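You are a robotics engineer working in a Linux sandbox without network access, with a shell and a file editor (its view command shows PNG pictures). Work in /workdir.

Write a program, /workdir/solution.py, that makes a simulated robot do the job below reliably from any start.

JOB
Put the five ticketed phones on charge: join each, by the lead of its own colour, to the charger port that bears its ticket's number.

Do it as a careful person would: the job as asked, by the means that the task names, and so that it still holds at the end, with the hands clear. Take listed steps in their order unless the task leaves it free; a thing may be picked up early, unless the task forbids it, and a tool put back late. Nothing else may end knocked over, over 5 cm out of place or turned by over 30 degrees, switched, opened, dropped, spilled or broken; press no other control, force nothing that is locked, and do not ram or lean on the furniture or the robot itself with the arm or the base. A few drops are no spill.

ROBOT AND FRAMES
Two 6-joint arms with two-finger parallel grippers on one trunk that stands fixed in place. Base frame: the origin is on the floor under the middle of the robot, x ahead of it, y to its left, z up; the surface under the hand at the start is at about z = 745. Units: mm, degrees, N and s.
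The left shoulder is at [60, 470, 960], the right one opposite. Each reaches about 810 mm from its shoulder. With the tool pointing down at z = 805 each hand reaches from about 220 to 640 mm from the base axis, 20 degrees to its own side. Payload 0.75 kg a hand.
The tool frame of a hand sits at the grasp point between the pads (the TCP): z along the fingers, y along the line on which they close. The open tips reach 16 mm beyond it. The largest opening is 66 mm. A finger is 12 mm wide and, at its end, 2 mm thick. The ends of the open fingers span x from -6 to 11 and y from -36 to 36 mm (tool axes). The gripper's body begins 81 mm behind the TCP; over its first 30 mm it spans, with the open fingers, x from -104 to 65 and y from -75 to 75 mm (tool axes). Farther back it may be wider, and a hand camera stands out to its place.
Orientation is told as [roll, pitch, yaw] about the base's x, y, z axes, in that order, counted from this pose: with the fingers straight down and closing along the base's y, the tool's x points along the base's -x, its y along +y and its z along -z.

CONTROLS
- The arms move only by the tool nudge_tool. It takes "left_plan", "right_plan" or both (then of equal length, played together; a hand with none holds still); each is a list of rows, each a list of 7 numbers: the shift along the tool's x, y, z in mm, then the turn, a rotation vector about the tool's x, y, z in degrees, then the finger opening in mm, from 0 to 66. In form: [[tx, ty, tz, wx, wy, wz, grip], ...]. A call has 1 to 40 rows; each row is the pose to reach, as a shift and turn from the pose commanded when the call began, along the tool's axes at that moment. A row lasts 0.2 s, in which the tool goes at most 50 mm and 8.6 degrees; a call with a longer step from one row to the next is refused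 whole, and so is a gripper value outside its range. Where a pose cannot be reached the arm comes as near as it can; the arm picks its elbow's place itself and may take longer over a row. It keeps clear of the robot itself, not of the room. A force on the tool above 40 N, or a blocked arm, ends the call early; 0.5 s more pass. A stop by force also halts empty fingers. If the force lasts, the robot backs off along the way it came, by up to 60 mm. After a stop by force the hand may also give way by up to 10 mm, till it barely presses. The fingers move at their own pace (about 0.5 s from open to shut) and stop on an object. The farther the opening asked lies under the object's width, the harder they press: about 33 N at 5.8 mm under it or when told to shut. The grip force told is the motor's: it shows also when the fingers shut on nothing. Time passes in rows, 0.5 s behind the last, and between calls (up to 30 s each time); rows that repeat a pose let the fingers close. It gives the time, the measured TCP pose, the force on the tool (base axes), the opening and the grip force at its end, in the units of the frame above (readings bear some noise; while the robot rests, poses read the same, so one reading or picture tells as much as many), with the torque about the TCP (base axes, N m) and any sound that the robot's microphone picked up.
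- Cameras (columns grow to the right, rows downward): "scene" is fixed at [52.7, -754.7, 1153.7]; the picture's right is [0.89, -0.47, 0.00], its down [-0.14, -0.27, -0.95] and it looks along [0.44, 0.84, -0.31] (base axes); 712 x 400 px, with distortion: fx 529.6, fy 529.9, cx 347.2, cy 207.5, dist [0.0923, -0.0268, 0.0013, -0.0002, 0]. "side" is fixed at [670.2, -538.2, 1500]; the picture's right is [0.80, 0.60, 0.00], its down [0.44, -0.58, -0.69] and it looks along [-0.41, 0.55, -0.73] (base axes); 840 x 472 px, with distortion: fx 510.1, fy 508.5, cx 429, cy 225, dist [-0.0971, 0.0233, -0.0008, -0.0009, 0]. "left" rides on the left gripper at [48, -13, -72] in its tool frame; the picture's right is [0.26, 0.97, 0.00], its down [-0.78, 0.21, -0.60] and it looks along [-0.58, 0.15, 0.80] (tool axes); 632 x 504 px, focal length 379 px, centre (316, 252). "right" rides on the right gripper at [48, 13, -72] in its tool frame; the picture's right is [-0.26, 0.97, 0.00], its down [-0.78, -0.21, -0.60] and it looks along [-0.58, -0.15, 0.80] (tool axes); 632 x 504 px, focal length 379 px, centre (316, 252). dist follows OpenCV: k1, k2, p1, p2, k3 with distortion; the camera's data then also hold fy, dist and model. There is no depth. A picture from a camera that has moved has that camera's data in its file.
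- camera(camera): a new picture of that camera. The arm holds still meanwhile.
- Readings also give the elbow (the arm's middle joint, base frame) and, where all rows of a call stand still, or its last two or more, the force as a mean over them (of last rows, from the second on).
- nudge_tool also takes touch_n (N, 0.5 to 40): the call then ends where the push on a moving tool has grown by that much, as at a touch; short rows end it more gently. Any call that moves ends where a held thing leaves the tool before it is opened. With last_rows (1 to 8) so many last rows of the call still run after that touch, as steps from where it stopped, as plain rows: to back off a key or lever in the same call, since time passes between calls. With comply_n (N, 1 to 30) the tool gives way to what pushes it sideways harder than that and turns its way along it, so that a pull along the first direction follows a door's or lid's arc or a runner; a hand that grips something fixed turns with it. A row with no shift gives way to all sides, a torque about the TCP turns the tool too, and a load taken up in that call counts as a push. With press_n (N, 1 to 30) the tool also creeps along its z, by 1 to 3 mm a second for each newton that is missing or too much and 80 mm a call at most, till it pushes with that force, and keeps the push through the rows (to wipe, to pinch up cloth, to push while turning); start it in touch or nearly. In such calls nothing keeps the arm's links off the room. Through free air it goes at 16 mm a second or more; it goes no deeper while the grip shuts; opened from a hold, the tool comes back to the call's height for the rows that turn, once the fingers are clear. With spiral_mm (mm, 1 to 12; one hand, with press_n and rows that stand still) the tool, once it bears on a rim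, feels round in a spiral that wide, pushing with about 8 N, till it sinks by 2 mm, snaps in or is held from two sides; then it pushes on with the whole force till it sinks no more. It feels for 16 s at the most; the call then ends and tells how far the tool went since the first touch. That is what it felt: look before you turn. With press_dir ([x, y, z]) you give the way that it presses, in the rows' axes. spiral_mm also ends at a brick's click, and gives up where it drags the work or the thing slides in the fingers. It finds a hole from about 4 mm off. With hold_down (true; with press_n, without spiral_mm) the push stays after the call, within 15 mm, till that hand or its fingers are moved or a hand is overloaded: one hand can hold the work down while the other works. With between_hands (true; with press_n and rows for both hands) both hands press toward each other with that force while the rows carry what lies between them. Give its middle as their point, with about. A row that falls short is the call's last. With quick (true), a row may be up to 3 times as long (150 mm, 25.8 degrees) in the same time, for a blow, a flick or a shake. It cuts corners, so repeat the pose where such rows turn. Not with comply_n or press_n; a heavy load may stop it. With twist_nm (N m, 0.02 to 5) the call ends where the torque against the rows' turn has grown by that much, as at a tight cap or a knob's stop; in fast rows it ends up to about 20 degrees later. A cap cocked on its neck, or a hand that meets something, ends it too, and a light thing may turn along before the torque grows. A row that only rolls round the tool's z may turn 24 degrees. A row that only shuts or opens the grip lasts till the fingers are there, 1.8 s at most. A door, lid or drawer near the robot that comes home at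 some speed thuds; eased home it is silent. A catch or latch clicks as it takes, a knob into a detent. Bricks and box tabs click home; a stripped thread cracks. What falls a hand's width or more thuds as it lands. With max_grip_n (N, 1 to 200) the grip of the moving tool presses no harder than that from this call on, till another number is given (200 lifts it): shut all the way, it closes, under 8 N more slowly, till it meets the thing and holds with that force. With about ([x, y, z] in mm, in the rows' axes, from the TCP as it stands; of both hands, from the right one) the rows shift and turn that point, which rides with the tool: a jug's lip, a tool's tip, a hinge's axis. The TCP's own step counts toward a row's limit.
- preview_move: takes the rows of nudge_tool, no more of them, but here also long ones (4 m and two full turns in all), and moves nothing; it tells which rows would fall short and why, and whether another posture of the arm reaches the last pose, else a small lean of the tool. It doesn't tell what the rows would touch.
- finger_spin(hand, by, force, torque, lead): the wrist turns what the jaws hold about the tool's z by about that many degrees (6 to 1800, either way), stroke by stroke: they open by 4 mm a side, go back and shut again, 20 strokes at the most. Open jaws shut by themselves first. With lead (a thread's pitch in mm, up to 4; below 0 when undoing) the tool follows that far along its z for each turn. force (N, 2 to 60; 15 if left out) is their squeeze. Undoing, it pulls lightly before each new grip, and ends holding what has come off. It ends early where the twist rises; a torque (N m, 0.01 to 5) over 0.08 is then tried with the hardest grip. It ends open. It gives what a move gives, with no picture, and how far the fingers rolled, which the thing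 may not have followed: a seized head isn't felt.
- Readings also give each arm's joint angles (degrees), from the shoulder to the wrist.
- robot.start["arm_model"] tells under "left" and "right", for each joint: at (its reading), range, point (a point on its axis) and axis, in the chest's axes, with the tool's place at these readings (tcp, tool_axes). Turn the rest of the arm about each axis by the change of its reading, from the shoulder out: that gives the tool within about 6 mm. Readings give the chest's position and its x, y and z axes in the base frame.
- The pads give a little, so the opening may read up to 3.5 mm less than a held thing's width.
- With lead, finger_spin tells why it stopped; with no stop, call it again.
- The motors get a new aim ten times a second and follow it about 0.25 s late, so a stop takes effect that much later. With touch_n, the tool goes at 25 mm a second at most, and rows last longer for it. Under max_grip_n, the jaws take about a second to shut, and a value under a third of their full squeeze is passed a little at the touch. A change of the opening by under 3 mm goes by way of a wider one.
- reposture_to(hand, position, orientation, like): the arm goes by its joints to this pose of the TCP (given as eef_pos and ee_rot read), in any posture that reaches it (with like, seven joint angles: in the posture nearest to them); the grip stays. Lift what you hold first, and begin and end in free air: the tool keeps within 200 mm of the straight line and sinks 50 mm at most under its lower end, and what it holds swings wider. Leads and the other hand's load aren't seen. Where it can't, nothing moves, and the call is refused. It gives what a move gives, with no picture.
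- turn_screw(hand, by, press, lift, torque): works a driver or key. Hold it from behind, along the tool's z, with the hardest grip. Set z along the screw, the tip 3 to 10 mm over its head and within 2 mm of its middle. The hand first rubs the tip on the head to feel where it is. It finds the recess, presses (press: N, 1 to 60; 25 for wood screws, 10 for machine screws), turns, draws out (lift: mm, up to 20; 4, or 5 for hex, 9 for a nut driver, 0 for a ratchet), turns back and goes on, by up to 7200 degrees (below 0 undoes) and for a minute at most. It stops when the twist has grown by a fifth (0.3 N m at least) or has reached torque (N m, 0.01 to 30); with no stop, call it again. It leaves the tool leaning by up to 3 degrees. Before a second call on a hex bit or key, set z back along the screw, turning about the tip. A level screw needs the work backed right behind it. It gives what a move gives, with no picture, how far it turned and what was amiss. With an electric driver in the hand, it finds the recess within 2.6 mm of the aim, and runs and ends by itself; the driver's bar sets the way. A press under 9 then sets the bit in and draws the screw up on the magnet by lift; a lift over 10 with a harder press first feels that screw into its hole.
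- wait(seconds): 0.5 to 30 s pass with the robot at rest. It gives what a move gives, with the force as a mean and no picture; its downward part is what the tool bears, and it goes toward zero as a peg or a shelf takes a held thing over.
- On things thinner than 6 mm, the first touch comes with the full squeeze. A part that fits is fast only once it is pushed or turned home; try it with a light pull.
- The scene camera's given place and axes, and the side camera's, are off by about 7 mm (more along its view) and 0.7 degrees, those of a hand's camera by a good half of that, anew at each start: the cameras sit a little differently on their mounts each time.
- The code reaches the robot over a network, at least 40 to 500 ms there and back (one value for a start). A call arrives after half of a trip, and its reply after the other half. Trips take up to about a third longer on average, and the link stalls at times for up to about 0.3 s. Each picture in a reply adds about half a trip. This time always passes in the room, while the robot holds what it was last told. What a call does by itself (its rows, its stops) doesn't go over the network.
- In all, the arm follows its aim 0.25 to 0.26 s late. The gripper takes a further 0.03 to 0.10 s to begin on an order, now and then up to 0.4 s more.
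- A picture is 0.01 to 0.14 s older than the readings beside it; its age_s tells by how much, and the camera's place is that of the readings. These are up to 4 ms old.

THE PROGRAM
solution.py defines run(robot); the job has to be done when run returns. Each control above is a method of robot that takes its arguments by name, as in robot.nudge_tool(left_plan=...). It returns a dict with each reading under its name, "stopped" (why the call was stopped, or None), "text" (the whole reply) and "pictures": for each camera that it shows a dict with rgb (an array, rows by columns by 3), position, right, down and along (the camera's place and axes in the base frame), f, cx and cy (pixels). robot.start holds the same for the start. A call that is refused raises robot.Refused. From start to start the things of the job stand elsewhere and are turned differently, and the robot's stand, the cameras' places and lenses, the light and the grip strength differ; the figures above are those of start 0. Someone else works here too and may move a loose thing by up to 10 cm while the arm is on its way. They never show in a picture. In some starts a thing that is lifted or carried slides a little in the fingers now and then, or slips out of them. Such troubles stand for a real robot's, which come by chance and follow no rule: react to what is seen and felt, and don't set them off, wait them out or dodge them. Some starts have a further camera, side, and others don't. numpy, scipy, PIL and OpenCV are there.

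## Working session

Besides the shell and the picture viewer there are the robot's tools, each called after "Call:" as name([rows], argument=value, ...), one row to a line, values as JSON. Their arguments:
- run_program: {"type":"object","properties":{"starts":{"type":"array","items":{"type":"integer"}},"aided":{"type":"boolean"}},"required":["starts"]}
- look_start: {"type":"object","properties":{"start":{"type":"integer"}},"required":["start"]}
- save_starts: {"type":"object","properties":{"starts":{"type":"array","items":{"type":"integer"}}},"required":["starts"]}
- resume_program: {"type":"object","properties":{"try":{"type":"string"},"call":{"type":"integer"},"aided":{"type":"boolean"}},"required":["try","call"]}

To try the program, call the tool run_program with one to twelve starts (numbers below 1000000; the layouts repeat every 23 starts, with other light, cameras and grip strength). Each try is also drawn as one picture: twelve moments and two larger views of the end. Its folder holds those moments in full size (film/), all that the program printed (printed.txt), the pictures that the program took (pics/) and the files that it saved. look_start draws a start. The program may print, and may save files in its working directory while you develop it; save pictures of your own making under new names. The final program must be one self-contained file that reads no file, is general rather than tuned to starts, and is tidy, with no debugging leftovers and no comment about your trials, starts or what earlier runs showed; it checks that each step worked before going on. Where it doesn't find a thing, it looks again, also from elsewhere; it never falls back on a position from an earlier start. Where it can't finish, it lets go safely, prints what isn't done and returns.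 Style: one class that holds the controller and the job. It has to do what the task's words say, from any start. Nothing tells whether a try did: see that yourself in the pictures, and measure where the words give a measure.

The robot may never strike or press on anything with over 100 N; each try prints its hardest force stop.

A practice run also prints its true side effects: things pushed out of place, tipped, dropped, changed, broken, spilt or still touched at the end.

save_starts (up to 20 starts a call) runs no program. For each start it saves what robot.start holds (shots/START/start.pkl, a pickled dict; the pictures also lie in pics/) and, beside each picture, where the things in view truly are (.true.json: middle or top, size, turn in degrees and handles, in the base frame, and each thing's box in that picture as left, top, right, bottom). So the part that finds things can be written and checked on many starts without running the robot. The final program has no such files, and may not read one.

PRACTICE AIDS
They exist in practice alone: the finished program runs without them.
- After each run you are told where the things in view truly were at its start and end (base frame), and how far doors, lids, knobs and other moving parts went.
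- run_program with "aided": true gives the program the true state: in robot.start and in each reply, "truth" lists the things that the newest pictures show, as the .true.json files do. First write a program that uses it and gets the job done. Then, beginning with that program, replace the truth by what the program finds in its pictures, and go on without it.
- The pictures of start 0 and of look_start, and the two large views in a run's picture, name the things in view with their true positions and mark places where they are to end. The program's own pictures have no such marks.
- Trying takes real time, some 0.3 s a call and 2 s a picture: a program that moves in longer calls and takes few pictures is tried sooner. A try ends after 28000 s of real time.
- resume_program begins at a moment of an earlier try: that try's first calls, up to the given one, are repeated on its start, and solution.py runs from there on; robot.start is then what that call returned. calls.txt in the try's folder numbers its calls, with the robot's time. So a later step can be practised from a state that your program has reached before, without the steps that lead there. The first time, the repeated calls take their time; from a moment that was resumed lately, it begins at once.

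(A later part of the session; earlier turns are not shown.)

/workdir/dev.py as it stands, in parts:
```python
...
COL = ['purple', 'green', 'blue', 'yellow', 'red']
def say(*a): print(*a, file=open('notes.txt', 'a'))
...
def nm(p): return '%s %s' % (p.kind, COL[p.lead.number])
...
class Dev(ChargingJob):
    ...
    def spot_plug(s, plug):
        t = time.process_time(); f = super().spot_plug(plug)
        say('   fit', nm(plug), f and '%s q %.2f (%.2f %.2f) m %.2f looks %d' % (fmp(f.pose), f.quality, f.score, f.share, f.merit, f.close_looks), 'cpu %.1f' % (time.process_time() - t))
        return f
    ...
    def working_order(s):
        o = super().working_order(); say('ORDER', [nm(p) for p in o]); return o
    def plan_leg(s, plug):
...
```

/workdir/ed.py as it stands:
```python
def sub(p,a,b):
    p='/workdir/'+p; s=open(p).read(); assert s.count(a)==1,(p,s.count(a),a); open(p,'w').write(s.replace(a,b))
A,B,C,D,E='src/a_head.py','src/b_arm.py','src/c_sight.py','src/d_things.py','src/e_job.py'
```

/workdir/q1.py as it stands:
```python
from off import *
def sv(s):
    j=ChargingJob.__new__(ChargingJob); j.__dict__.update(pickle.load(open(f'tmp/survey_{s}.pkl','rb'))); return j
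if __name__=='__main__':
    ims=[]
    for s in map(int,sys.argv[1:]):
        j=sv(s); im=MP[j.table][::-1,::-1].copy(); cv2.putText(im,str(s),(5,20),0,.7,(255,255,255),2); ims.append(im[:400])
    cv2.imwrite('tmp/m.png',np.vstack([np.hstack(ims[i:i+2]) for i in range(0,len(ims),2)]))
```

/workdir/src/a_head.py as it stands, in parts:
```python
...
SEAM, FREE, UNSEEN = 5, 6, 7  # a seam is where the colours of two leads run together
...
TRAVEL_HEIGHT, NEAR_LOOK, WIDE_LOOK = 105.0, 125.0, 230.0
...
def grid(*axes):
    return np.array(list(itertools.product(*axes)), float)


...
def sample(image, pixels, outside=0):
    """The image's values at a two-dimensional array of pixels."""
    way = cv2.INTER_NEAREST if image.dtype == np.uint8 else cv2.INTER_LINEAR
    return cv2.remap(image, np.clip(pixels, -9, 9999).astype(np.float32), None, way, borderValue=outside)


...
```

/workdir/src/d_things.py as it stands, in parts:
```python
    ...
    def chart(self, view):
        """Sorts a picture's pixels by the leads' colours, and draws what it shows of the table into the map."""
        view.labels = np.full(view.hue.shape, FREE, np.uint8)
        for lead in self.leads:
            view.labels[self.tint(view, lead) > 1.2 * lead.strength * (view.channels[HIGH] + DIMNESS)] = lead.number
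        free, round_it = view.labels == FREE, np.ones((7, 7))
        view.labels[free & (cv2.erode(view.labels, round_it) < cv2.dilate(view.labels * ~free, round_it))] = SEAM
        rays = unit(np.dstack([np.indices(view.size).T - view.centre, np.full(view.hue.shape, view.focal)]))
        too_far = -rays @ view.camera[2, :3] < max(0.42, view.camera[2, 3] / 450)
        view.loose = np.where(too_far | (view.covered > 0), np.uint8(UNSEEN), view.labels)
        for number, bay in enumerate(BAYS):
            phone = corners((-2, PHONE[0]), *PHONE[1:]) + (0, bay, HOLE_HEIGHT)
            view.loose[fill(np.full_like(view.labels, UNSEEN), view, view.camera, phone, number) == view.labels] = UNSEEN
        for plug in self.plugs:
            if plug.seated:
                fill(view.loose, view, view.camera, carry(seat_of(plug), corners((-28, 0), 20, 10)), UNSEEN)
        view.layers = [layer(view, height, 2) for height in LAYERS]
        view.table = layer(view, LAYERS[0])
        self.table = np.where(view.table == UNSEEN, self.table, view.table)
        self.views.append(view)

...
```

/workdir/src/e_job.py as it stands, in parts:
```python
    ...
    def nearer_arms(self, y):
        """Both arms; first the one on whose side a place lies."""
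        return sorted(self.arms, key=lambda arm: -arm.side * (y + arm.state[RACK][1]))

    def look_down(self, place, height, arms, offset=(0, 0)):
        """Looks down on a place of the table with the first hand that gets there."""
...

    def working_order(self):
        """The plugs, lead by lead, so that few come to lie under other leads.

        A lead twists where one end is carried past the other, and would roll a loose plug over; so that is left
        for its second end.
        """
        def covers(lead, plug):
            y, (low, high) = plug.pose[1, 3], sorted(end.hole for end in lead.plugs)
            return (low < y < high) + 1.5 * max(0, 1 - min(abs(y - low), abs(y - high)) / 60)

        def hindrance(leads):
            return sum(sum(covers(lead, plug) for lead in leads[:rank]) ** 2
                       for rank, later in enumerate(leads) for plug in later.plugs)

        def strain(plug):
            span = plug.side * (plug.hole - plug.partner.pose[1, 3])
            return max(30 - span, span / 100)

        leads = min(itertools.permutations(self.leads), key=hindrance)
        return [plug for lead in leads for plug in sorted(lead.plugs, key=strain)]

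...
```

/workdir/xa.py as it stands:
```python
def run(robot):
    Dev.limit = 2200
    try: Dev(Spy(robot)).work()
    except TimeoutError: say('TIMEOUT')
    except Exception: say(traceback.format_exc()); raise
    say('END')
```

View /workdir/tmp/m.png

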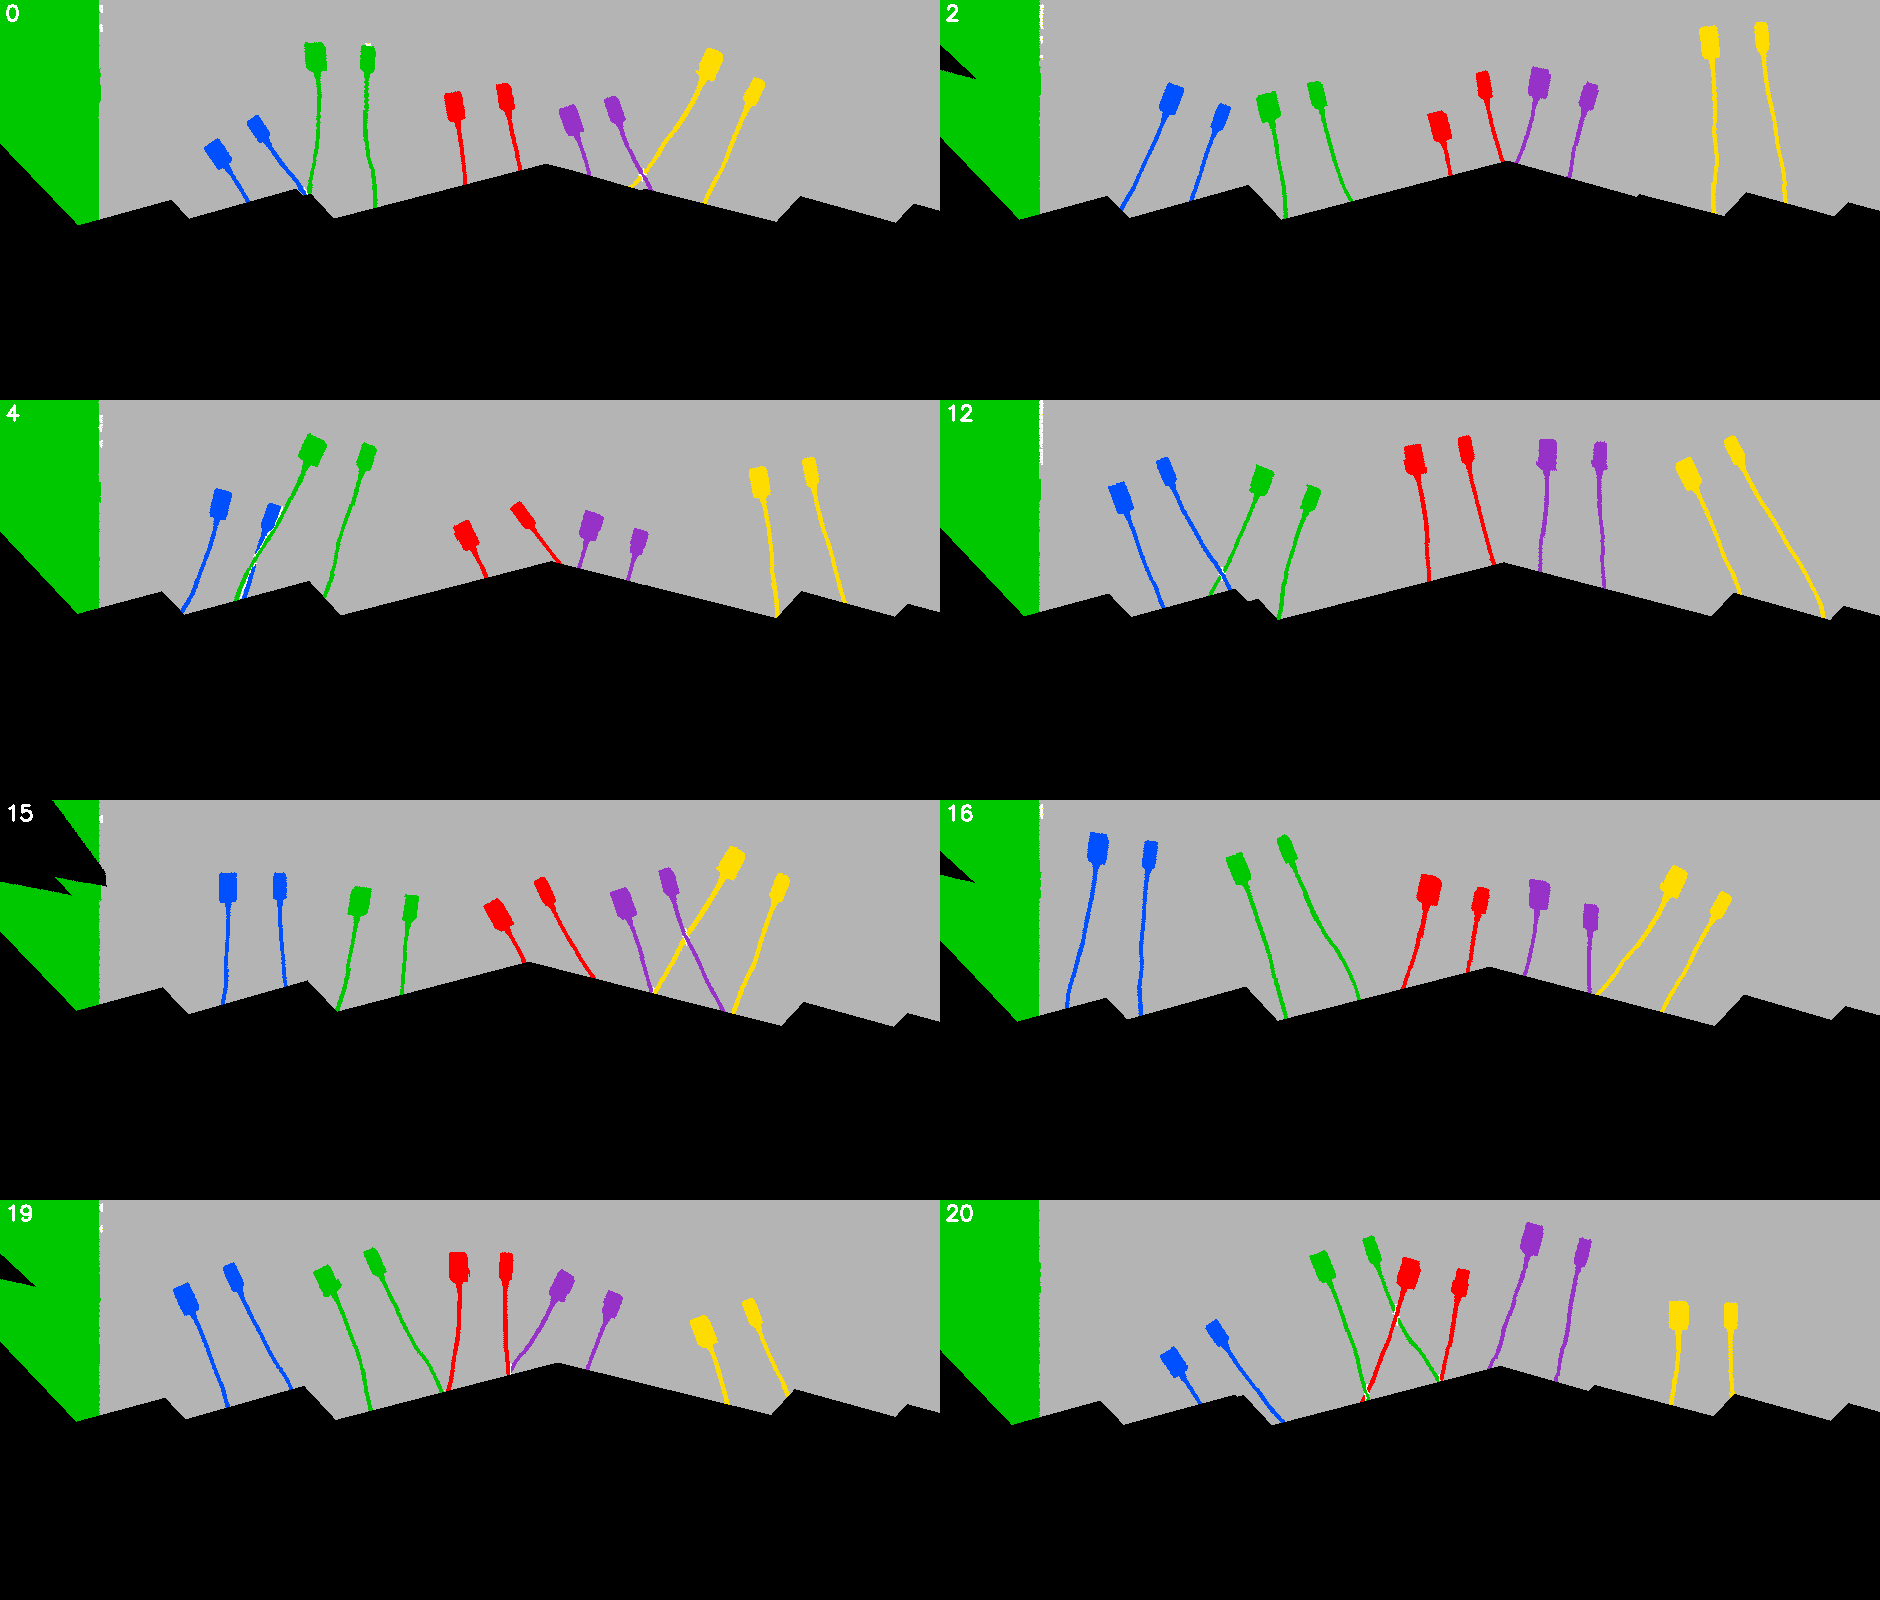

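```bash
cd /workdir && python - <<'E'
from ed import *
sub(E,'''        for plug in self.plugs:
            fit = self.spot_plug(plug)
            if fit and fit.merit > 0.6:''','''        for y in range(-300, 301, 150):
            self.look_down((-285, y), NEAR_LOOK, self.nearer_arms(y))
        for plug in self.plugs:
            fit = self.spot_plug(plug)
            if fit and fit.merit > 0.6:''')
sub(E,'''    def working_order(self):
        """The plugs, lead by lead, so that few come to lie under other leads.
''','''    def crossings(self):
        """For each lead and each other one, how much of it the recent pictures show lying across the other."""
        counts, steps = np.zeros((len(self.leads), UNSEEN + 1)), grid(range(-8, 9, 2), range(0, 9, 2))
        for view, lead in itertools.product(self.views, self.leads):
            own = np.argwhere(view.table == lead.number)[:8000, None, ::-1]
            if len(own):
                one, other = (sample(view.table, own + side * steps, UNSEEN) for side in (-1, 1))
                counts[lead.number] += [np.any((one == label) & (other == label), 1).sum() for label in range(UNSEEN + 1)]
        return counts[:, :len(self.leads)]

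    def working_order(self):
        """The plugs, lead by lead, so that none is pulled from under another lead, and few come to lie under one.
''')
sub(E,'''            return sum(sum(covers(lead, plug) for lead in leads[:rank]) ** 2
                       for rank, later in enumerate(leads) for plug in later.plugs)
''','''            return sum(sum(covers(lead, plug) for lead in leads[:rank]) ** 2
                       + 5 * sum(on_top[later.number, lead.number] for lead in leads[:rank])
                       for rank, later in enumerate(leads) for plug in later.plugs)
''')
sub(E,'''        leads = min(itertools.permutations(self.leads), key=hindrance)''','''        crossings = self.crossings()
        on_top = crossings > 2 * crossings.T + 6
        leads = min(itertools.permutations(self.leads), key=hindrance)''')
s=open('dev.py').read()
s=s.replace("        o = super().working_order();","        c = s.crossings(); say('CROSS', ['%s/%s %d:%d' % (COL[a], COL[b], c[a, b], c[b, a]) for a in range(5) for b in range(a) if c[a, b] + c[b, a]])\n        o = super().working_order();")
open('dev.py','w').write(s)
E
cat > q2.py <<'E'
from q1 import *
for s in range(23):
    j=sv(s); t=time.process_time(); c=j.crossings()
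    print(s,['%s/%s %d:%d' % (COL[a], COL[b], c[a, b], c[b, a]) for a in range(5) for b in range(a) if c[a, b] + c[b, a]],[nm(p) for p in j.working_order()][::2],'%.1f'%(time.process_time()-t))
E
python q2.py
```

```text
0 ['yellow/purple 0:19'] ['small blue', 'large red', 'large purple', 'small green', 'large yellow'] 0.6
1 ['red/purple 0:72'] ['large purple', 'large red', 'small green', 'small blue', 'large yellow'] 0.5
2 [] ['large red', 'small green', 'large yellow', 'small purple', 'small blue'] 0.6
3 ['blue/green 64:58'] ['small blue', 'large red', 'small purple', 'small green', 'large yellow'] 0.5
4 ['blue/green 0:9'] ['large red', 'small green', 'large yellow', 'large purple', 'small blue'] 0.5
5 [] ['small green', 'large yellow', 'large red', 'small purple', 'small blue'] 0.5
6 ['blue/green 168:0', 'yellow/purple 0:10', 'red/green 0:12'] ['small blue', 'large red', 'small purple', 'small green', 'large yellow'] 0.4
7 ['blue/green 0:46'] ['large red', 'small green', 'large yellow', 'large purple', 'small blue'] 0.4
8 ['yellow/green 2:0', 'red/green 0:13', 'red/yellow 0:1'] ['small green', 'large red', 'large yellow', 'large purple', 'small blue'] 0.4
9 [] ['large red', 'large purple', 'small green', 'small blue', 'large yellow'] 0.4
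10 [] ['small blue', 'large red', 'small purple', 'small green', 'large yellow'] 0.4
11 [] ['large red', 'small purple', 'small green', 'small blue', 'large yellow'] 0.4
12 ['blue/green 12:0'] ['large red', 'small purple', 'small blue', 'small green', 'large yellow'] 0.4
13 [] ['small green', 'large yellow', 'large red', 'small purple', 'small blue'] 0.5
14 [] ['small blue', 'large red', 'small green', 'large yellow', 'small purple'] 0.5
15 ['yellow/purple 0:53'] ['large red', 'small purple', 'small green', 'small blue', 'large yellow'] 0.4
16 [] ['small green', 'large red', 'large yellow', 'small purple', 'small blue'] 0.4
17 ['yellow/green 1:0', 'red/green 12:0'] ['large red', 'small purple', 'small green', 'small blue', 'large yellow'] 0.4
18 [] ['large red', 'small green', 'large yellow', 'large purple', 'small blue'] 0.4
19 [] ['large red', 'small green', 'large yellow', 'large purple', 'small blue'] 0.4
20 ['yellow/green 6:0', 'red/green 60:10', 'red/yellow 0:2'] ['large red', 'small green', 'large yellow', 'large purple', 'small blue'] 0.5
21 [] ['small blue', 'large red', 'small purple', 'small green', 'large yellow'] 0.5
22 ['blue/green 200:0'] ['large red', 'small purple', 'small blue', 'small green', 'large yellow'] 0.4
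```

```bash
cd /workdir && python - <<'E'
from ed import *
s=open(E).read()
a=s.index('    def crossings'); b=s.index('    def working_order')
s=s[:a]+'''    def crossings(self):
        """For each lead and each other one, how often the recent pictures show it between two bits of the other."""
        counts = np.zeros((UNSEEN + 1, UNSEEN + 1))
        for view in self.views:
            thin = np.where(cv2.blur(np.float32(view.table < SEAM), (25, 25)) > 0.6, UNSEEN, view.table)
            for step in itertools.product(range(-8, 9, 2), range(0, 9, 2)):
                one, other = np.roll(thin, step, (0, 1)), np.roll(thin, np.negative(step), (0, 1))
                between = (one == other) & (one != thin)
                np.add.at(counts, (thin[between], one[between]), 1)
        return counts

'''+s[b:]
open(E,'w').write(s)
E
python q2.py
```

```text
0 ['yellow/purple 0:87'] ['small blue', 'large red', 'large purple', 'small green', 'large yellow'] 1.9
1 ['red/purple 0:266'] ['large purple', 'large red', 'small green', 'small blue', 'large yellow'] 1.7
2 [] ['large red', 'small green', 'large yellow', 'small purple', 'small blue'] 1.8
3 ['blue/green 168:191'] ['small blue', 'large red', 'small purple', 'small green', 'large yellow'] 1.8
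4 ['blue/green 0:19'] ['large red', 'small green', 'large yellow', 'large purple', 'small blue'] 1.8
5 [] ['small green', 'large yellow', 'large red', 'small purple', 'small blue'] 1.8
6 ['blue/green 79:0', 'yellow/purple 0:11', 'red/green 0:26'] ['small blue', 'large red', 'small purple', 'small green', 'large yellow'] 1.8
7 ['blue/green 0:197'] ['large red', 'small green', 'large yellow', 'large purple', 'small blue'] 1.8
8 ['yellow/green 2:0', 'red/green 0:36', 'red/yellow 0:8'] ['small green', 'large yellow', 'large red', 'large purple', 'small blue'] 1.7
9 [] ['large red', 'large purple', 'small green', 'small blue', 'large yellow'] 1.9
10 [] ['small blue', 'large red', 'small purple', 'small green', 'large yellow'] 1.8
11 [] ['large red', 'small purple', 'small green', 'small blue', 'large yellow'] 1.8
12 ['blue/green 39:0'] ['large red', 'small purple', 'small blue', 'small green', 'large yellow'] 1.9
13 [] ['small green', 'large yellow', 'large red', 'small purple', 'small blue'] 1.7
14 [] ['small blue', 'large red', 'small green', 'large yellow', 'small purple'] 1.7
15 ['yellow/purple 0:219'] ['large red', 'small purple', 'small green', 'small blue', 'large yellow'] 1.6
16 [] ['small green', 'large red', 'large yellow', 'small purple', 'small blue'] 1.8
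17 ['yellow/green 5:0', 'red/green 47:0'] ['large red', 'small purple', 'small green', 'small blue', 'large yellow'] 1.8
18 [] ['large red', 'small green', 'large yellow', 'large purple', 'small blue'] 1.9
19 [] ['large red', 'small green', 'large yellow', 'large purple', 'small blue'] 1.9
20 ['yellow/green 9:0', 'red/green 128:31', 'red/yellow 0:3'] ['large yellow', 'large red', 'large purple', 'small green', 'small blue'] 1.8
21 [] ['small blue', 'large red', 'small purple', 'small green', 'large yellow'] 1.8
22 ['blue/green 94:0'] ['large red', 'small purple', 'small blue', 'small green', 'large yellow'] 1.8
```

```bash
cd /workdir && python - <<'E'
from ed import *
sub(E,'2 * crossings.T + 6','2 * crossings.T + 15')
E
sed -i 's/Dev.limit = 2200/Dev.limit = 1800/' xa.py; ./mk.sh xa.py; rm -rf tmp/src_020; cp -r src tmp/src_020; sed -n '/def advance/,/def recover/p' src/e_job.py
```

```text
    def advance(self, plug):
        """Takes a plug into its hole, or else to a place from where that can be done."""
        self.find(plug)
        leg = self.plan_leg(plug)
        arms = sorted(self.arms, key=lambda arm: arm is not leg.arm)
        if leg.grip.cost > 2:
            self.look_down(carry(plug.pose, (-65, 0, 0)), NEAR_LOOK, arms)
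            leg = self.plan_leg(plug)
        arm, grip = leg.arm, leg.grip
        spot = self.free_spot(arm, plug, shifted(grip.pose, (0, 0, 4))) if grip.on_body and leg.way == "laid down" else None
        if spot is not None:
            self.look_down((-150, spot[1, 3]), WIDE_LOOK, arms)
        plug.ways.append(leg.way)
        self.pick(arm, plug, grip)
        if not grip.on_body:
            return self.lay_down(arm, nearby=True)
        view = self.look(arm)
        seen = self.sight_held_plug(arm, view)
        self.chart(view)
        body = carry(plug.in_hand, grid(range(-20, 0, 2), range(-4, 5, 2), (0, 3)))
        if self.draped(arm, view, plug.lead, body) or not (seen or abs(arm.width + PAD_GIVE - plug.size.body[1]) < 1):
            raise RuntimeError("something else came up with it")
        for _ in range(4 * seen):
            nearer = arm is self.nearer_arms(plug.hole)[0]
            if fit_to_plug_in(plug) and self.ease_at_hole(arm, plug, inverse(plug.in_hand)) > (3 if nearer or leg.way == "direct" else 15):
                return self.plug_in(arm)
            poses = self.plan_pass(arm, nearer)
            if poses is None:
                break
            self.hand_over(arm, *poses, plug.size.body[1 + nearer])
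            arm = self.other(arm)
        self.lay_down(arm, nearby=leg.way == "direct")

    def recover(self, arm):
```

Call:
run_program(starts=[0,1,3,4,10,12,15,16,18,20,21,22], aided=true)

```text
start 0: the program ran to its end; ended at 1651 s after 881 calls; force stops 0; side effects: none; picture: runs/020_start0/film.png
truly, at the start (base frame, mm): red lead middle [299.0, -27.0, 747.0]; large red plug middle [420.0, 20.0, 749.0], turned -80.0 degrees; small red plug middle [428.0, -31.0, 749.0], turned -80.0 degrees; yellow lead middle [336.0, -199.0, 749.0]; large yellow plug middle [461.0, -238.0, 749.0], turned -116.0 degrees; small yellow plug middle [433.0, -282.0, 749.0], turned -114.0 degrees; blue lead middle [279.0, 167.0, 748.0]; large blue plug middle [371.0, 258.0, 749.0], turned -57.0 degrees; small blue plug middle [396.0, 218.0, 749.0], turned -56.0 degrees; green lead middle [341.0, 134.0, 748.0]; large green plug middle [469.0, 158.0, 749.0], turned -86.0 degrees; small green plug middle [466.0, 106.0, 749.0], turned -94.0 degrees; purple lead middle [292.0, -162.0, 748.0]; large purple plug middle [406.0, -96.0, 749.0], turned -71.0 degrees; small purple plug middle [415.0, -140.0, 749.0], turned -71.0 degrees; yellow phone middle [600.0, 135.0, 785.0], turned -90.0 degrees
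truly, at the end (base frame, mm): red lead middle [445.0, 65.0, 769.0]; large red plug middle [516.0, -26.0, 784.0], turned -89.0 degrees; small red plug middle [516.0, 224.0, 785.0], turned -87.0 degrees; yellow lead middle [407.0, 89.0, 769.0]; large yellow plug middle [516.0, 67.0, 785.0], turned 89.0 degrees; small yellow plug middle [516.0, 134.0, 785.0], turned 94.0 degrees; blue lead middle [435.0, -54.0, 767.0]; large blue plug middle [516.0, -57.0, 785.0], turned 90.0 degrees; small blue plug middle [516.0, -124.0, 785.0], turned 90.0 degrees; green lead middle [447.0, -57.0, 776.0]; large green plug middle [516.0, 36.0, 785.0], turned -89.0 degrees; small green plug middle [515.0, -213.0, 785.0], turned 81.0 degrees; purple lead middle [419.0, -149.0, 762.0]; large purple plug middle [516.0, 4.0, 785.0], turned -85.0 degrees; small purple plug middle [516.0, -305.0, 784.0], turned -91.0 degrees; stained battery middle [390.0, -530.0, 761.0], turned -90.0 degrees
Setback with the small plug for bay 2: something else came up with it
Setback with the small plug for bay 2: the fingers did not close on it alone
Setback with the small plug for bay 2: something else came up with it
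Setback with the small plug for bay 5: no hand reaches it
Setback with the small plug for bay 5: no hand reaches it
Setback with the small plug for bay 5: no hand reaches it
Setback with the small plug for bay 5: no hand reaches it
Setback with the small plug for bay 5: no hand reaches it
Setback with the small plug for bay 5: no hand reaches it
Setback with the small plug for bay 5: no hand reaches it
Setback with the small plug for bay 5: the fingers closed on another lead

start 1: the program ran to its end; ended at 923 s after 570 calls; force stops 0; side effects: none; picture: runs/020_start1/film.png
truly, at the start (base frame, mm): red lead middle [340.0, 1.0, 748.0]; large red plug middle [438.0, 86.0, 749.0], turned -64.0 degrees; small red plug middle [462.0, 40.0, 749.0], turned -61.0 degrees; yellow lead middle [309.0, -254.0, 747.0]; large yellow plug middle [422.0, -191.0, 749.0], turned -73.0 degrees; small yellow plug middle [437.0, -241.0, 749.0], turned -73.0 degrees; blue lead middle [301.0, 286.0, 747.0]; large blue plug middle [409.0, 358.0, 749.0], turned -67.0 degrees; small blue plug middle [429.0, 310.0, 749.0], turned -67.0 degrees; green lead middle [334.0, 186.0, 747.0]; large green plug middle [464.0, 200.0, 749.0], turned -96.0 degrees; small green plug middle [456.0, 148.0, 749.0], turned -97.0 degrees; purple lead middle [339.0, 24.0, 749.0]; large purple plug middle [461.0, -15.0, 750.0], turned -122.0 degrees; small purple plug middle [436.0, -64.0, 749.0], turned -118.0 degrees; blue phone middle [600.0, -25.0, 785.0], turned -90.0 degrees
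truly, at the end (base frame, mm): red lead middle [451.0, 169.0, 771.0]; large red plug middle [516.0, 75.0, 785.0], turned -92.0 degrees; small red plug middle [515.0, 322.0, 785.0], turned -80.0 degrees; yellow lead middle [404.0, 188.0, 766.0]; large yellow plug middle [515.0, 167.0, 785.0], turned 90.0 degrees; small yellow plug middle [516.0, 235.0, 784.0], turned 91.0 degrees; blue lead middle [391.0, 12.0, 772.0]; large blue plug middle [516.0, 43.0, 785.0], turned -90.0 degrees; small blue plug middle [516.0, -26.0, 785.0], turned 90.0 degrees; green lead middle [405.0, 10.0, 765.0]; large green plug middle [516.0, 136.0, 785.0], turned -89.0 degrees; small green plug middle [515.0, -115.0, 785.0], turned -91.0 degrees; purple lead middle [427.0, -32.0, 763.0]; large purple plug middle [516.0, 105.0, 784.0], turned -91.0 degrees; small purple plug middle [515.0, -204.0, 785.0], turned -93.0 degrees; stained battery middle [390.0, -430.0, 761.0], turned -90.0 degrees

start 3: the program ran to its end; ended at 1881 s after 1058 calls; force stops 0; side effects: none; picture: runs/020_start3/film.png
truly, at the start (base frame, mm): red lead middle [337.0, 97.0, 747.0]; large red plug middle [461.0, 129.0, 749.0], turned -87.0 degrees; small red plug middle [464.0, 77.0, 749.0], turned -87.0 degrees; yellow lead middle [289.0, -178.0, 747.0]; large yellow plug middle [410.0, -132.0, 749.0], turned -81.0 degrees; small yellow plug middle [419.0, -183.0, 749.0], turned -81.0 degrees; blue lead middle [341.0, 259.0, 748.0]; large blue plug middle [439.0, 340.0, 749.0], turned -70.0 degrees; small blue plug middle [468.0, 293.0, 749.0], turned -61.0 degrees; green lead middle [297.0, 283.0, 748.0]; large green plug middle [417.0, 237.0, 750.0], turned -125.0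 degrees; small green plug middle [389.0, 193.0, 749.0], turned -120.0 degrees; purple lead middle [312.0, -71.0, 747.0]; large purple plug middle [437.0, -39.0, 749.0], turned -87.0 degrees; small purple plug middle [439.0, -91.0, 749.0], turned -87.0 degrees; blue phone middle [600.0, -25.0, 785.0], turned -90.0 degrees
truly, at the end (base frame, mm): red lead middle [436.0, 196.0, 761.0]; large red plug middle [516.0, 75.0, 784.0], turned -92.0 degrees; small red plug middle [514.0, 325.0, 785.0], turned -89.0 degrees; yellow lead middle [400.0, 196.0, 763.0]; large yellow plug middle [516.0, 167.0, 785.0], turned -89.0 degrees; small yellow plug middle [515.0, 235.0, 785.0], turned 91.0 degrees; blue lead middle [398.0, 2.0, 759.0]; large blue plug middle [516.0, 43.0, 785.0], turned -90.0 degrees; small blue plug middle [516.0, -24.0, 785.0], turned 90.0 degrees; green lead middle [422.0, 15.0, 786.0]; large green plug middle [516.0, 136.0, 785.0], turned 91.0 degrees; small green plug middle [420.0, -132.0, 749.0], turned -135.0 degrees; purple lead middle [443.0, -32.0, 765.0]; large purple plug middle [516.0, 104.0, 785.0], turned 95.0 degrees; small purple plug middle [516.0, -204.0, 785.0], turned -91.0 degrees; stained battery middle [390.0, -430.0, 761.0], turned -90.0 degrees
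Setback with the large plug for bay 1: it is not held as it should be
Setback with the small plug for bay 2: the fingers came down on something
Setback with the small plug for bay 2: the fingers came down on something
Setback with the large plug for bay 2: the fingers did not close on it alone
Setback with the large plug for bay 2: the fingers did not close on it alone
Setback with the large plug for bay 2: no hand reaches it
Setback with the large plug for bay 2: no hand reaches it
Setback with the large plug for bay 2: the fingers did not close on it alone
Setback with the large plug for bay 2: the fingers closed on another lead
Setback with the large plug for bay 2: the fingers came down on something
Setback with the large plug for bay 2: the fingers came down on something
Setback with the large plug for bay 4: the fingers came down on something

start 4: the program ran to its end; ended at 1315 s after 662 calls; force stops 0; side effects: none; picture: runs/020_start4/film.png
truly, at the start (base frame, mm): red lead middle [290.0, -80.0, 749.0]; large red plug middle [390.0, 10.0, 749.0], turned -64.0 degrees; small red plug middle [409.0, -47.0, 749.0], turned -54.0 degrees; yellow lead middle [324.0, -335.0, 747.0]; large yellow plug middle [444.0, -285.0, 749.0], turned -79.0 degrees; small yellow plug middle [453.0, -336.0, 749.0], turned -79.0 degrees; blue lead middle [295.0, 267.0, 748.0]; large blue plug middle [422.0, 253.0, 749.0], turned -104.0 degrees; small blue plug middle [409.0, 203.0, 749.0], turned -111.0 degrees; green lead middle [355.0, 180.0, 748.0]; large green plug middle [475.0, 159.0, 749.0], turned -115.0 degrees; small green plug middle [468.0, 107.0, 749.0], turned -107.0 degrees; purple lead middle [271.0, -103.0, 748.0]; large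 purple plug middle [400.0, -118.0, 750.0], turned -105.0 degrees; small purple plug middle [383.0, -165.0, 749.0], turned -106.0 degrees; yellow phone middle [600.0, 135.0, 785.0], turned -90.0 degrees
truly, at the end (base frame, mm): red lead middle [452.0, 78.0, 770.0]; large red plug middle [516.0, -26.0, 784.0], turned -91.0 degrees; small red plug middle [515.0, 222.0, 785.0], turned 101.0 degrees; yellow lead middle [406.0, 84.0, 769.0]; large yellow plug middle [515.0, 67.0, 785.0], turned 89.0 degrees; small yellow plug middle [515.0, 134.0, 785.0], turned 92.0 degrees; blue lead middle [394.0, -102.0, 779.0]; large blue plug middle [516.0, -57.0, 785.0], turned 88.0 degrees; small blue plug middle [516.0, -125.0, 785.0], turned -90.0 degrees; green lead middle [421.0, -82.0, 758.0]; large green plug middle [516.0, 35.0, 785.0], turned -89.0 degrees; small green plug middle [516.0, -215.0, 785.0], turned 90.0 degrees; purple lead middle [445.0, -116.0, 763.0]; large purple plug middle [515.0, 6.0, 785.0], turned -96.0 degrees; small purple plug middle [516.0, -304.0, 785.0], turned -94.0 degrees; stained battery middle [390.0, -530.0, 761.0], turned -90.0 degrees
Setback with the small plug for bay 3: the fingers did not close on it alone

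start 10: the program ran to its end; ended at 1300 s after 734 calls; force stops 0; side effects: none; picture: runs/020_start10/film.png
truly, at the start (base frame, mm): red lead middle [299.0, 95.0, 747.0]; large red plug middle [385.0, 192.0, 749.0], turned -53.0 degrees; small red plug middle [416.0, 150.0, 749.0], turned -53.0 degrees; yellow lead middle [348.0, -207.0, 747.0]; large yellow plug middle [465.0, -151.0, 749.0], turned -76.0 degrees; small yellow plug middle [477.0, -201.0, 749.0], turned -76.0 degrees; blue lead middle [335.0, 452.0, 747.0]; large blue plug middle [462.0, 424.0, 749.0], turned -114.0 degrees; small blue plug middle [440.0, 377.0, 749.0], turned -114.0 degrees; green lead middle [341.0, 333.0, 747.0]; large green plug middle [467.0, 304.0, 749.0], turned -115.0 degrees; small green plug middle [445.0, 257.0, 749.0], turned -115.0 degrees; purple lead middle [314.0, -69.0, 747.0]; large purple plug middle [424.0, -1.0, 749.0], turned -70.0 degrees; small purple plug middle [442.0, -50.0, 749.0], turned -70.0 degrees; blue phone middle [600.0, 25.0, 785.0], turned -90.0 degrees
truly, at the end (base frame, mm): red lead middle [429.0, 250.0, 767.0]; large red plug middle [516.0, 124.0, 785.0], turned -92.0 degrees; small red plug middle [516.0, 374.0, 785.0], turned -89.0 degrees; yellow lead middle [400.0, 234.0, 768.0]; large yellow plug middle [516.0, 217.0, 785.0], turned -90.0 degrees; small yellow plug middle [517.0, 284.0, 785.0], turned -90.0 degrees; blue lead middle [393.0, 62.0, 760.0]; large blue plug middle [516.0, 93.0, 785.0], turned -90.0 degrees; small blue plug middle [516.0, 24.0, 785.0], turned -90.0 degrees; green lead middle [418.0, 59.0, 762.0]; large green plug middle [516.0, 185.0, 785.0], turned -88.0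 degrees; small green plug middle [516.0, -64.0, 785.0], turned 90.0 degrees; purple lead middle [420.0, 6.0, 762.0]; large purple plug middle [515.0, 155.0, 785.0], turned -89.0 degrees; small purple plug middle [516.0, -155.0, 784.0], turned -91.0 degrees; stained battery middle [390.0, -380.0, 761.0], turned -90.0 degrees
Setback with the small plug for bay 2: something else came up with it
Setback with the small plug for bay 4: it is not held as it should be
Setback with the small plug for bay 4: it was not found

start 12: the program ran to its end; ended at 1531 s after 775 calls; force stops 0; side effects: none; picture: runs/020_start12/film.png
truly, at the start (base frame, mm): red lead middle [347.0, -48.0, 747.0]; large red plug middle [466.0, 0.0, 749.0], turned -80.0 degrees; small red plug middle [476.0, -51.0, 749.0], turned -80.0 degrees; yellow lead middle [349.0, -353.0, 747.0]; large yellow plug middle [451.0, -272.0, 749.0], turned -63.0 degrees; small yellow plug middle [474.0, -319.0, 749.0], turned -63.0 degrees; blue lead middle [327.0, 217.0, 748.0]; large blue plug middle [428.0, 294.0, 749.0], turned -70.0 degrees; small blue plug middle [454.0, 249.0, 749.0], turned -67.0 degrees; green lead middle [318.0, 171.0, 748.0]; large green plug middle [446.0, 151.0, 749.0], turned -110.0 degrees; small green plug middle [427.0, 103.0, 749.0], turned -110.0 degrees; purple lead middle [343.0, -156.0, 747.0]; large purple plug middle [471.0, -134.0, 749.0], turned -92.0 degrees; small purple plug middle [469.0, -186.0, 749.0], turned -92.0 degrees; yellow phone middle [600.0, 135.0, 785.0], turned -90.0 degrees
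truly, at the end (base frame, mm): red lead middle [429.0, 92.0, 763.0]; large red plug middle [516.0, -26.0, 785.0], turned -92.0 degrees; small red plug middle [516.0, 224.0, 785.0], turned -88.0 degrees; yellow lead middle [401.0, 95.0, 771.0]; large yellow plug middle [516.0, 67.0, 785.0], turned 90.0 degrees; small yellow plug middle [516.0, 134.0, 785.0], turned 92.0 degrees; blue lead middle [423.0, -73.0, 766.0]; large blue plug middle [515.0, -58.0, 785.0], turned 93.0 degrees; small blue plug middle [516.0, -126.0, 785.0], turned 92.0 degrees; green lead middle [425.0, -73.0, 769.0]; large green plug middle [516.0, 36.0, 785.0], turned -89.0 degrees; small green plug middle [516.0, -213.0, 785.0], turned -95.0 degrees; purple lead middle [377.0, -144.0, 755.0]; large purple plug middle [516.0, 4.0, 785.0], turned -87.0 degrees; small purple plug middle [395.0, -305.0, 751.0], turned -100.0 degrees; purple phone middle [478.0, -306.0, 771.0], turned -89.0 degrees
Setback with the small plug for bay 2: something else came up with it
Setback with the large plug for bay 4: something else came up with it
Setback with the large plug for bay 4: something else came up with it
Setback with the large plug for bay 4: something else came up with it
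Setback with the small plug for bay 4: the fingers did not close on it alone

start 15: the program ran to its end; ended at 845 s after 525 calls; force stops 0; side effects: none; picture: runs/020_start15/film.png
truly, at the start (base frame, mm): red lead middle [311.0, 44.0, 747.0]; large red plug middle [410.0, 127.0, 749.0], turned -61.0 degrees; small red plug middle [433.0, 81.0, 749.0], turned -65.0 degrees; yellow lead middle [336.0, -78.0, 749.0]; large yellow plug middle [462.0, -110.0, 749.0], turned -121.0 degrees; small yellow plug middle [437.0, -157.0, 749.0], turned -111.0 degrees; blue lead middle [312.0, 369.0, 747.0]; large blue plug middle [439.0, 397.0, 749.0], turned -89.0 degrees; small blue plug middle [439.0, 345.0, 749.0], turned -89.0 degrees; green lead middle [296.0, 257.0, 747.0]; large green plug middle [425.0, 265.0, 749.0], turned -98.0 degrees; small green plug middle [417.0, 214.0, 749.0], turned -98.0 degrees; purple lead middle [314.0, -65.0, 748.0]; large purple plug middle [422.0, 2.0, 749.0], turned -71.0 degrees; small purple plug middle [443.0, -44.0, 749.0], turned -75.0 degrees; green phone middle [600.0, -65.0, 785.0], turned -90.0 degrees
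truly, at the end (base frame, mm): red lead middle [425.0, 245.0, 774.0]; large red plug middle [516.0, 124.0, 785.0], turned -92.0 degrees; small red plug middle [517.0, 375.0, 785.0], turned -90.0 degrees; yellow lead middle [458.0, 171.0, 769.0]; large yellow plug middle [516.0, 217.0, 785.0], turned 90.0 degrees; small yellow plug middle [516.0, 283.0, 785.0], turned -85.0 degrees; blue lead middle [392.0, 50.0, 763.0]; large blue plug middle [516.0, 92.0, 785.0], turned -89.0 degrees; small blue plug middle [515.0, 26.0, 785.0], turned -90.0 degrees; green lead middle [450.0, 79.0, 775.0]; large green plug middle [516.0, 186.0, 785.0], turned -89.0 degrees; small green plug middle [516.0, -64.0, 785.0], turned 88.0 degrees; purple lead middle [460.0, 27.0, 775.0]; large purple plug middle [516.0, 154.0, 785.0], turned 92.0 degrees; small purple plug middle [516.0, -154.0, 785.0], turned 88.0 degrees; stained battery middle [390.0, -380.0, 761.0], turned -90.0 degrees

start 16: the program ran to its end; ended at 1440 s after 763 calls; force stops 0; side effects: none; picture: runs/020_start16/film.png
truly, at the start (base frame, mm): red lead middle [307.0, 34.0, 747.0]; large red plug middle [436.0, 34.0, 749.0], turned -102.0 degrees; small red plug middle [425.0, -17.0, 749.0], turned -102.0 degrees; yellow lead middle [324.0, -169.0, 748.0]; large yellow plug middle [444.0, -212.0, 749.0], turned -118.0 degrees; small yellow plug middle [420.0, -259.0, 749.0], turned -121.0 degrees; blue lead middle [348.0, 356.0, 747.0]; large blue plug middle [477.0, 366.0, 749.0], turned -98.0 degrees; small blue plug middle [470.0, 314.0, 749.0], turned -98.0 degrees; green lead middle [349.0, 155.0, 747.0]; large green plug middle [457.0, 227.0, 749.0], turned -68.0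 degrees; small green plug middle [476.0, 179.0, 749.0], turned -68.0 degrees; purple lead middle [295.0, -83.0, 748.0]; large purple plug middle [431.0, -76.0, 749.0], turned -97.0 degrees; small purple plug middle [408.0, -127.0, 749.0], turned -93.0 degrees; green phone middle [600.0, -165.0, 785.0], turned -90.0 degrees
truly, at the end (base frame, mm): red lead middle [450.0, 110.0, 770.0]; large red plug middle [515.0, 24.0, 784.0], turned -91.0 degrees; small red plug middle [514.0, 272.0, 784.0], turned -77.0 degrees; yellow lead middle [463.0, 122.0, 772.0]; large yellow plug middle [516.0, 118.0, 785.0], turned 86.0 degrees; small yellow plug middle [516.0, 185.0, 785.0], turned 89.0 degrees; blue lead middle [405.0, -68.0, 761.0]; large blue plug middle [516.0, -7.0, 785.0], turned 89.0 degrees; small blue plug middle [515.0, -75.0, 785.0], turned 88.0 degrees; green lead middle [468.0, -13.0, 767.0]; large green plug middle [516.0, 84.0, 785.0], turned -83.0 degrees; small green plug middle [515.0, -161.0, 785.0], turned 74.0 degrees; purple lead middle [460.0, -73.0, 772.0]; large purple plug middle [516.0, 54.0, 785.0], turned 92.0 degrees; small purple plug middle [516.0, -254.0, 785.0], turned 87.0 degrees; stained battery middle [390.0, -480.0, 761.0], turned -90.0 degrees
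Setback with the small plug for bay 2: the fingers came down on something
Setback with the small plug for bay 2: the fingers came down on something
Setback with the small plug for bay 5: something else came up with it
Setback with the small plug for bay 1: the fingers came down on something
Setback with the small plug for bay 1: the right hand cannot reach that far
Setback with the small plug for bay 1: the fingers did not close on it alone
Setback with the large plug for bay 3: the left hand was stopped: stopped in row 9 (left hand): the held thing left the tool; the commanded pose is now the measured one

start 18: the program ran to its end; ended at 948 s after 537 calls; force stops 0; side effects: none; picture: runs/020_start18/film.png
truly, at the start (base frame, mm): red lead middle [326.0, 166.0, 747.0]; large red plug middle [452.0, 137.0, 749.0], turned -116.0 degrees; small red plug middle [429.0, 90.0, 749.0], turned -116.0 degrees; yellow lead middle [344.0, -211.0, 747.0]; large yellow plug middle [470.0, -181.0, 749.0], turned -88.0 degrees; small yellow plug middle [472.0, -233.0, 749.0], turned -88.0 degrees; blue lead middle [338.0, 353.0, 747.0]; large blue plug middle [462.0, 388.0, 749.0], turned -83.0 degrees; small blue plug middle [467.0, 336.0, 749.0], turned -83.0 degrees; green lead middle [339.0, 252.0, 747.0]; large green plug middle [469.0, 251.0, 749.0], turned -102.0 degrees; small green plug middle [457.0, 200.0, 749.0], turned -104.0 degrees; purple lead middle [352.0, -64.0, 747.0]; large purple plug middle [456.0, 13.0, 749.0], turned -65.0 degrees; small purple plug middle [478.0, -35.0, 749.0], turned -65.0 degrees; red phone middle [600.0, 325.0, 785.0], turned -90.0 degrees
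truly, at the end (base frame, mm): red lead middle [422.0, 194.0, 776.0]; large red plug middle [516.0, 74.0, 785.0], turned -93.0 degrees; small red plug middle [516.0, 323.0, 785.0], turned -86.0 degrees; yellow lead middle [404.0, 175.0, 766.0]; large yellow plug middle [516.0, 167.0, 785.0], turned 90.0 degrees; small yellow plug middle [516.0, 234.0, 785.0], turned -89.0 degrees; blue lead middle [393.0, 8.0, 765.0]; large blue plug middle [515.0, 42.0, 785.0], turned -89.0 degrees; small blue plug middle [515.0, -26.0, 785.0], turned 90.0 degrees; green lead middle [417.0, 14.0, 759.0]; large green plug middle [515.0, 136.0, 785.0], turned -89.0 degrees; small green plug middle [516.0, -115.0, 785.0], turned 89.0 degrees; purple lead middle [419.0, -48.0, 763.0]; large purple plug middle [516.0, 105.0, 785.0], turned -88.0 degrees; small purple plug middle [516.0, -205.0, 784.0], turned -93.0 degrees; stained battery middle [390.0, -430.0, 761.0], turned -90.0 degrees

start 20: the program ran to its end; ended at 1212 s after 589 calls; force stops 0; side effects: none; picture: runs/020_start20/film.png
truly, at the start (base frame, mm): red lead middle [325.0, 12.0, 747.0]; large red plug middle [452.0, 5.0, 750.0], turned -105.0 degrees; small red plug middle [443.0, -47.0, 749.0], turned -102.0 degrees; yellow lead middle [283.0, -288.0, 747.0]; large yellow plug middle [411.0, -265.0, 749.0], turned -91.0 degrees; small yellow plug middle [409.0, -317.0, 749.0], turned -91.0 degrees; blue lead middle [271.0, 152.0, 747.0]; large blue plug middle [363.0, 243.0, 749.0], turned -57.0 degrees; small blue plug middle [391.0, 200.0, 749.0], turned -57.0 degrees; green lead middle [350.0, 20.0, 749.0]; large green plug middle [459.0, 92.0, 749.0], turned -68.0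 degrees; small green plug middle [475.0, 43.0, 749.0], turned -71.0 degrees; purple lead middle [357.0, -111.0, 747.0]; large purple plug middle [486.0, -119.0, 749.0], turned -105.0 degrees; small purple plug middle [473.0, -169.0, 749.0], turned -105.0 degrees; green phone middle [600.0, -215.0, 785.0], turned -90.0 degrees
truly, at the end (base frame, mm): red lead middle [456.0, 69.0, 772.0]; large red plug middle [515.0, -26.0, 785.0], turned -91.0 degrees; small red plug middle [516.0, 224.0, 785.0], turned -88.0 degrees; yellow lead middle [403.0, 94.0, 769.0]; large yellow plug middle [516.0, 67.0, 785.0], turned 89.0 degrees; small yellow plug middle [516.0, 134.0, 785.0], turned 93.0 degrees; blue lead middle [402.0, -108.0, 765.0]; large blue plug middle [516.0, -56.0, 785.0], turned 88.0 degrees; small blue plug middle [516.0, -126.0, 785.0], turned 90.0 degrees; green lead middle [412.0, -104.0, 764.0]; large green plug middle [515.0, 36.0, 785.0], turned -90.0 degrees; small green plug middle [515.0, -217.0, 785.0], turned -84.0 degrees; purple lead middle [437.0, -130.0, 769.0]; large purple plug middle [515.0, 5.0, 785.0], turned 91.0 degrees; small purple plug middle [516.0, -305.0, 785.0], turned -91.0 degrees; stained battery middle [390.0, -530.0, 761.0], turned -90.0 degrees
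Setback with the large plug for bay 2: the left hand was stopped: stopped in row 8 (left hand): the held thing left the tool; the commanded pose is now the measured one

start 21: the program ran to its end; ended at 1188 s after 643 calls; force stops 0; side effects: none; picture: runs/020_start21/film.png
truly, at the start (base frame, mm): red lead middle [291.0, 108.0, 747.0]; large red plug middle [416.0, 79.0, 749.0], turned -115.0 degrees; small red plug middle [395.0, 32.0, 749.0], turned -115.0 degrees; yellow lead middle [346.0, -285.0, 747.0]; large yellow plug middle [474.0, -267.0, 749.0], turned -93.0 degrees; small yellow plug middle [471.0, -319.0, 749.0], turned -93.0 degrees; blue lead middle [309.0, 331.0, 747.0]; large blue plug middle [431.0, 289.0, 749.0], turned -121.0 degrees; small blue plug middle [405.0, 245.0, 749.0], turned -121.0 degrees; green lead middle [359.0, 198.0, 747.0]; large green plug middle [484.0, 230.0, 749.0], turned -87.0 degrees; small green plug middle [487.0, 178.0, 749.0], turned -87.0 degrees; purple lead middle [313.0, -55.0, 747.0]; large purple plug middle [435.0, -100.0, 749.0], turned -122.0 degrees; small purple plug middle [407.0, -144.0, 749.0], turned -122.0 degrees; yellow phone middle [600.0, 185.0, 785.0], turned -90.0 degrees
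truly, at the end (base frame, mm): red lead middle [420.0, 149.0, 776.0]; large red plug middle [516.0, 24.0, 784.0], turned -92.0 degrees; small red plug middle [516.0, 274.0, 785.0], turned -89.0 degrees; yellow lead middle [400.0, 135.0, 763.0]; large yellow plug middle [516.0, 117.0, 784.0], turned -89.0 degrees; small yellow plug middle [516.0, 184.0, 785.0], turned 92.0 degrees; blue lead middle [396.0, -27.0, 759.0]; large blue plug middle [516.0, -7.0, 785.0], turned -90.0 degrees; small blue plug middle [515.0, -76.0, 785.0], turned 91.0 degrees; green lead middle [418.0, -38.0, 762.0]; large green plug middle [515.0, 86.0, 785.0], turned -88.0 degrees; small green plug middle [516.0, -165.0, 785.0], turned 89.0 degrees; purple lead middle [451.0, -82.0, 769.0]; large purple plug middle [516.0, 55.0, 785.0], turned -89.0 degrees; small purple plug middle [516.0, -254.0, 784.0], turned -91.0 degrees; stained battery middle [390.0, -480.0, 761.0], turned -90.0 degrees
Setback with the large plug for bay 1: it is not held as it should be
Setback with the large plug for bay 1: the left hand cannot reach that far
Setback with the large plug for bay 1: it is not held as it should be

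start 22: the program ran to its end; ended at 1263 s after 625 calls; force stops 0; side effects: none; picture: runs/020_start22/film.png
truly, at the start (base frame, mm): red lead middle [307.0, 34.0, 747.0]; large red plug middle [436.0, 33.0, 749.0], turned -102.0 degrees; small red plug middle [425.0, -17.0, 749.0], turned -102.0 degrees; yellow lead middle [279.0, -270.0, 747.0]; large yellow plug middle [396.0, -214.0, 749.0], turned -76.0 degrees; small yellow plug middle [408.0, -265.0, 749.0], turned -76.0 degrees; blue lead middle [363.0, 386.0, 747.0]; large blue plug middle [491.0, 365.0, 749.0], turned -111.0 degrees; small blue plug middle [473.0, 317.0, 749.0], turned -111.0 degrees; green lead middle [327.0, 209.0, 747.0]; large green plug middle [456.0, 210.0, 749.0], turned -101.0 degrees; small green plug middle [446.0, 159.0, 749.0], turned -101.0 degrees; purple lead middle [335.0, -160.0, 747.0]; large purple plug middle [446.0, -93.0, 749.0], turned -71.0 degrees; small purple plug middle [463.0, -142.0, 749.0], turned -71.0 degrees; green phone middle [600.0, -165.0, 785.0], turned -90.0 degrees
truly, at the end (base frame, mm): red lead middle [444.0, 146.0, 765.0]; large red plug middle [516.0, 25.0, 785.0], turned -92.0 degrees; small red plug middle [516.0, 274.0, 785.0], turned -87.0 degrees; yellow lead middle [402.0, 141.0, 767.0]; large yellow plug middle [516.0, 117.0, 785.0], turned 90.0 degrees; small yellow plug middle [516.0, 184.0, 784.0], turned 91.0 degrees; blue lead middle [406.0, -67.0, 761.0]; large blue plug middle [516.0, -7.0, 785.0], turned 90.0 degrees; small blue plug middle [515.0, -76.0, 785.0], turned 89.0 degrees; green lead middle [411.0, -34.0, 761.0]; large green plug middle [516.0, 86.0, 785.0], turned -90.0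 degrees; small green plug middle [515.0, -165.0, 784.0], turned 89.0 degrees; purple lead middle [438.0, -88.0, 760.0]; large purple plug middle [516.0, 54.0, 785.0], turned 92.0 degrees; small purple plug middle [516.0, -254.0, 785.0], turned -92.0 degrees; stained battery middle [390.0, -480.0, 761.0], turned -90.0 degrees
Setback with the large plug for bay 1: it is not held as it should be
Setback with the small plug for bay 3: something else came up with it
Setback with the small plug for bay 2: something else came up with it
```

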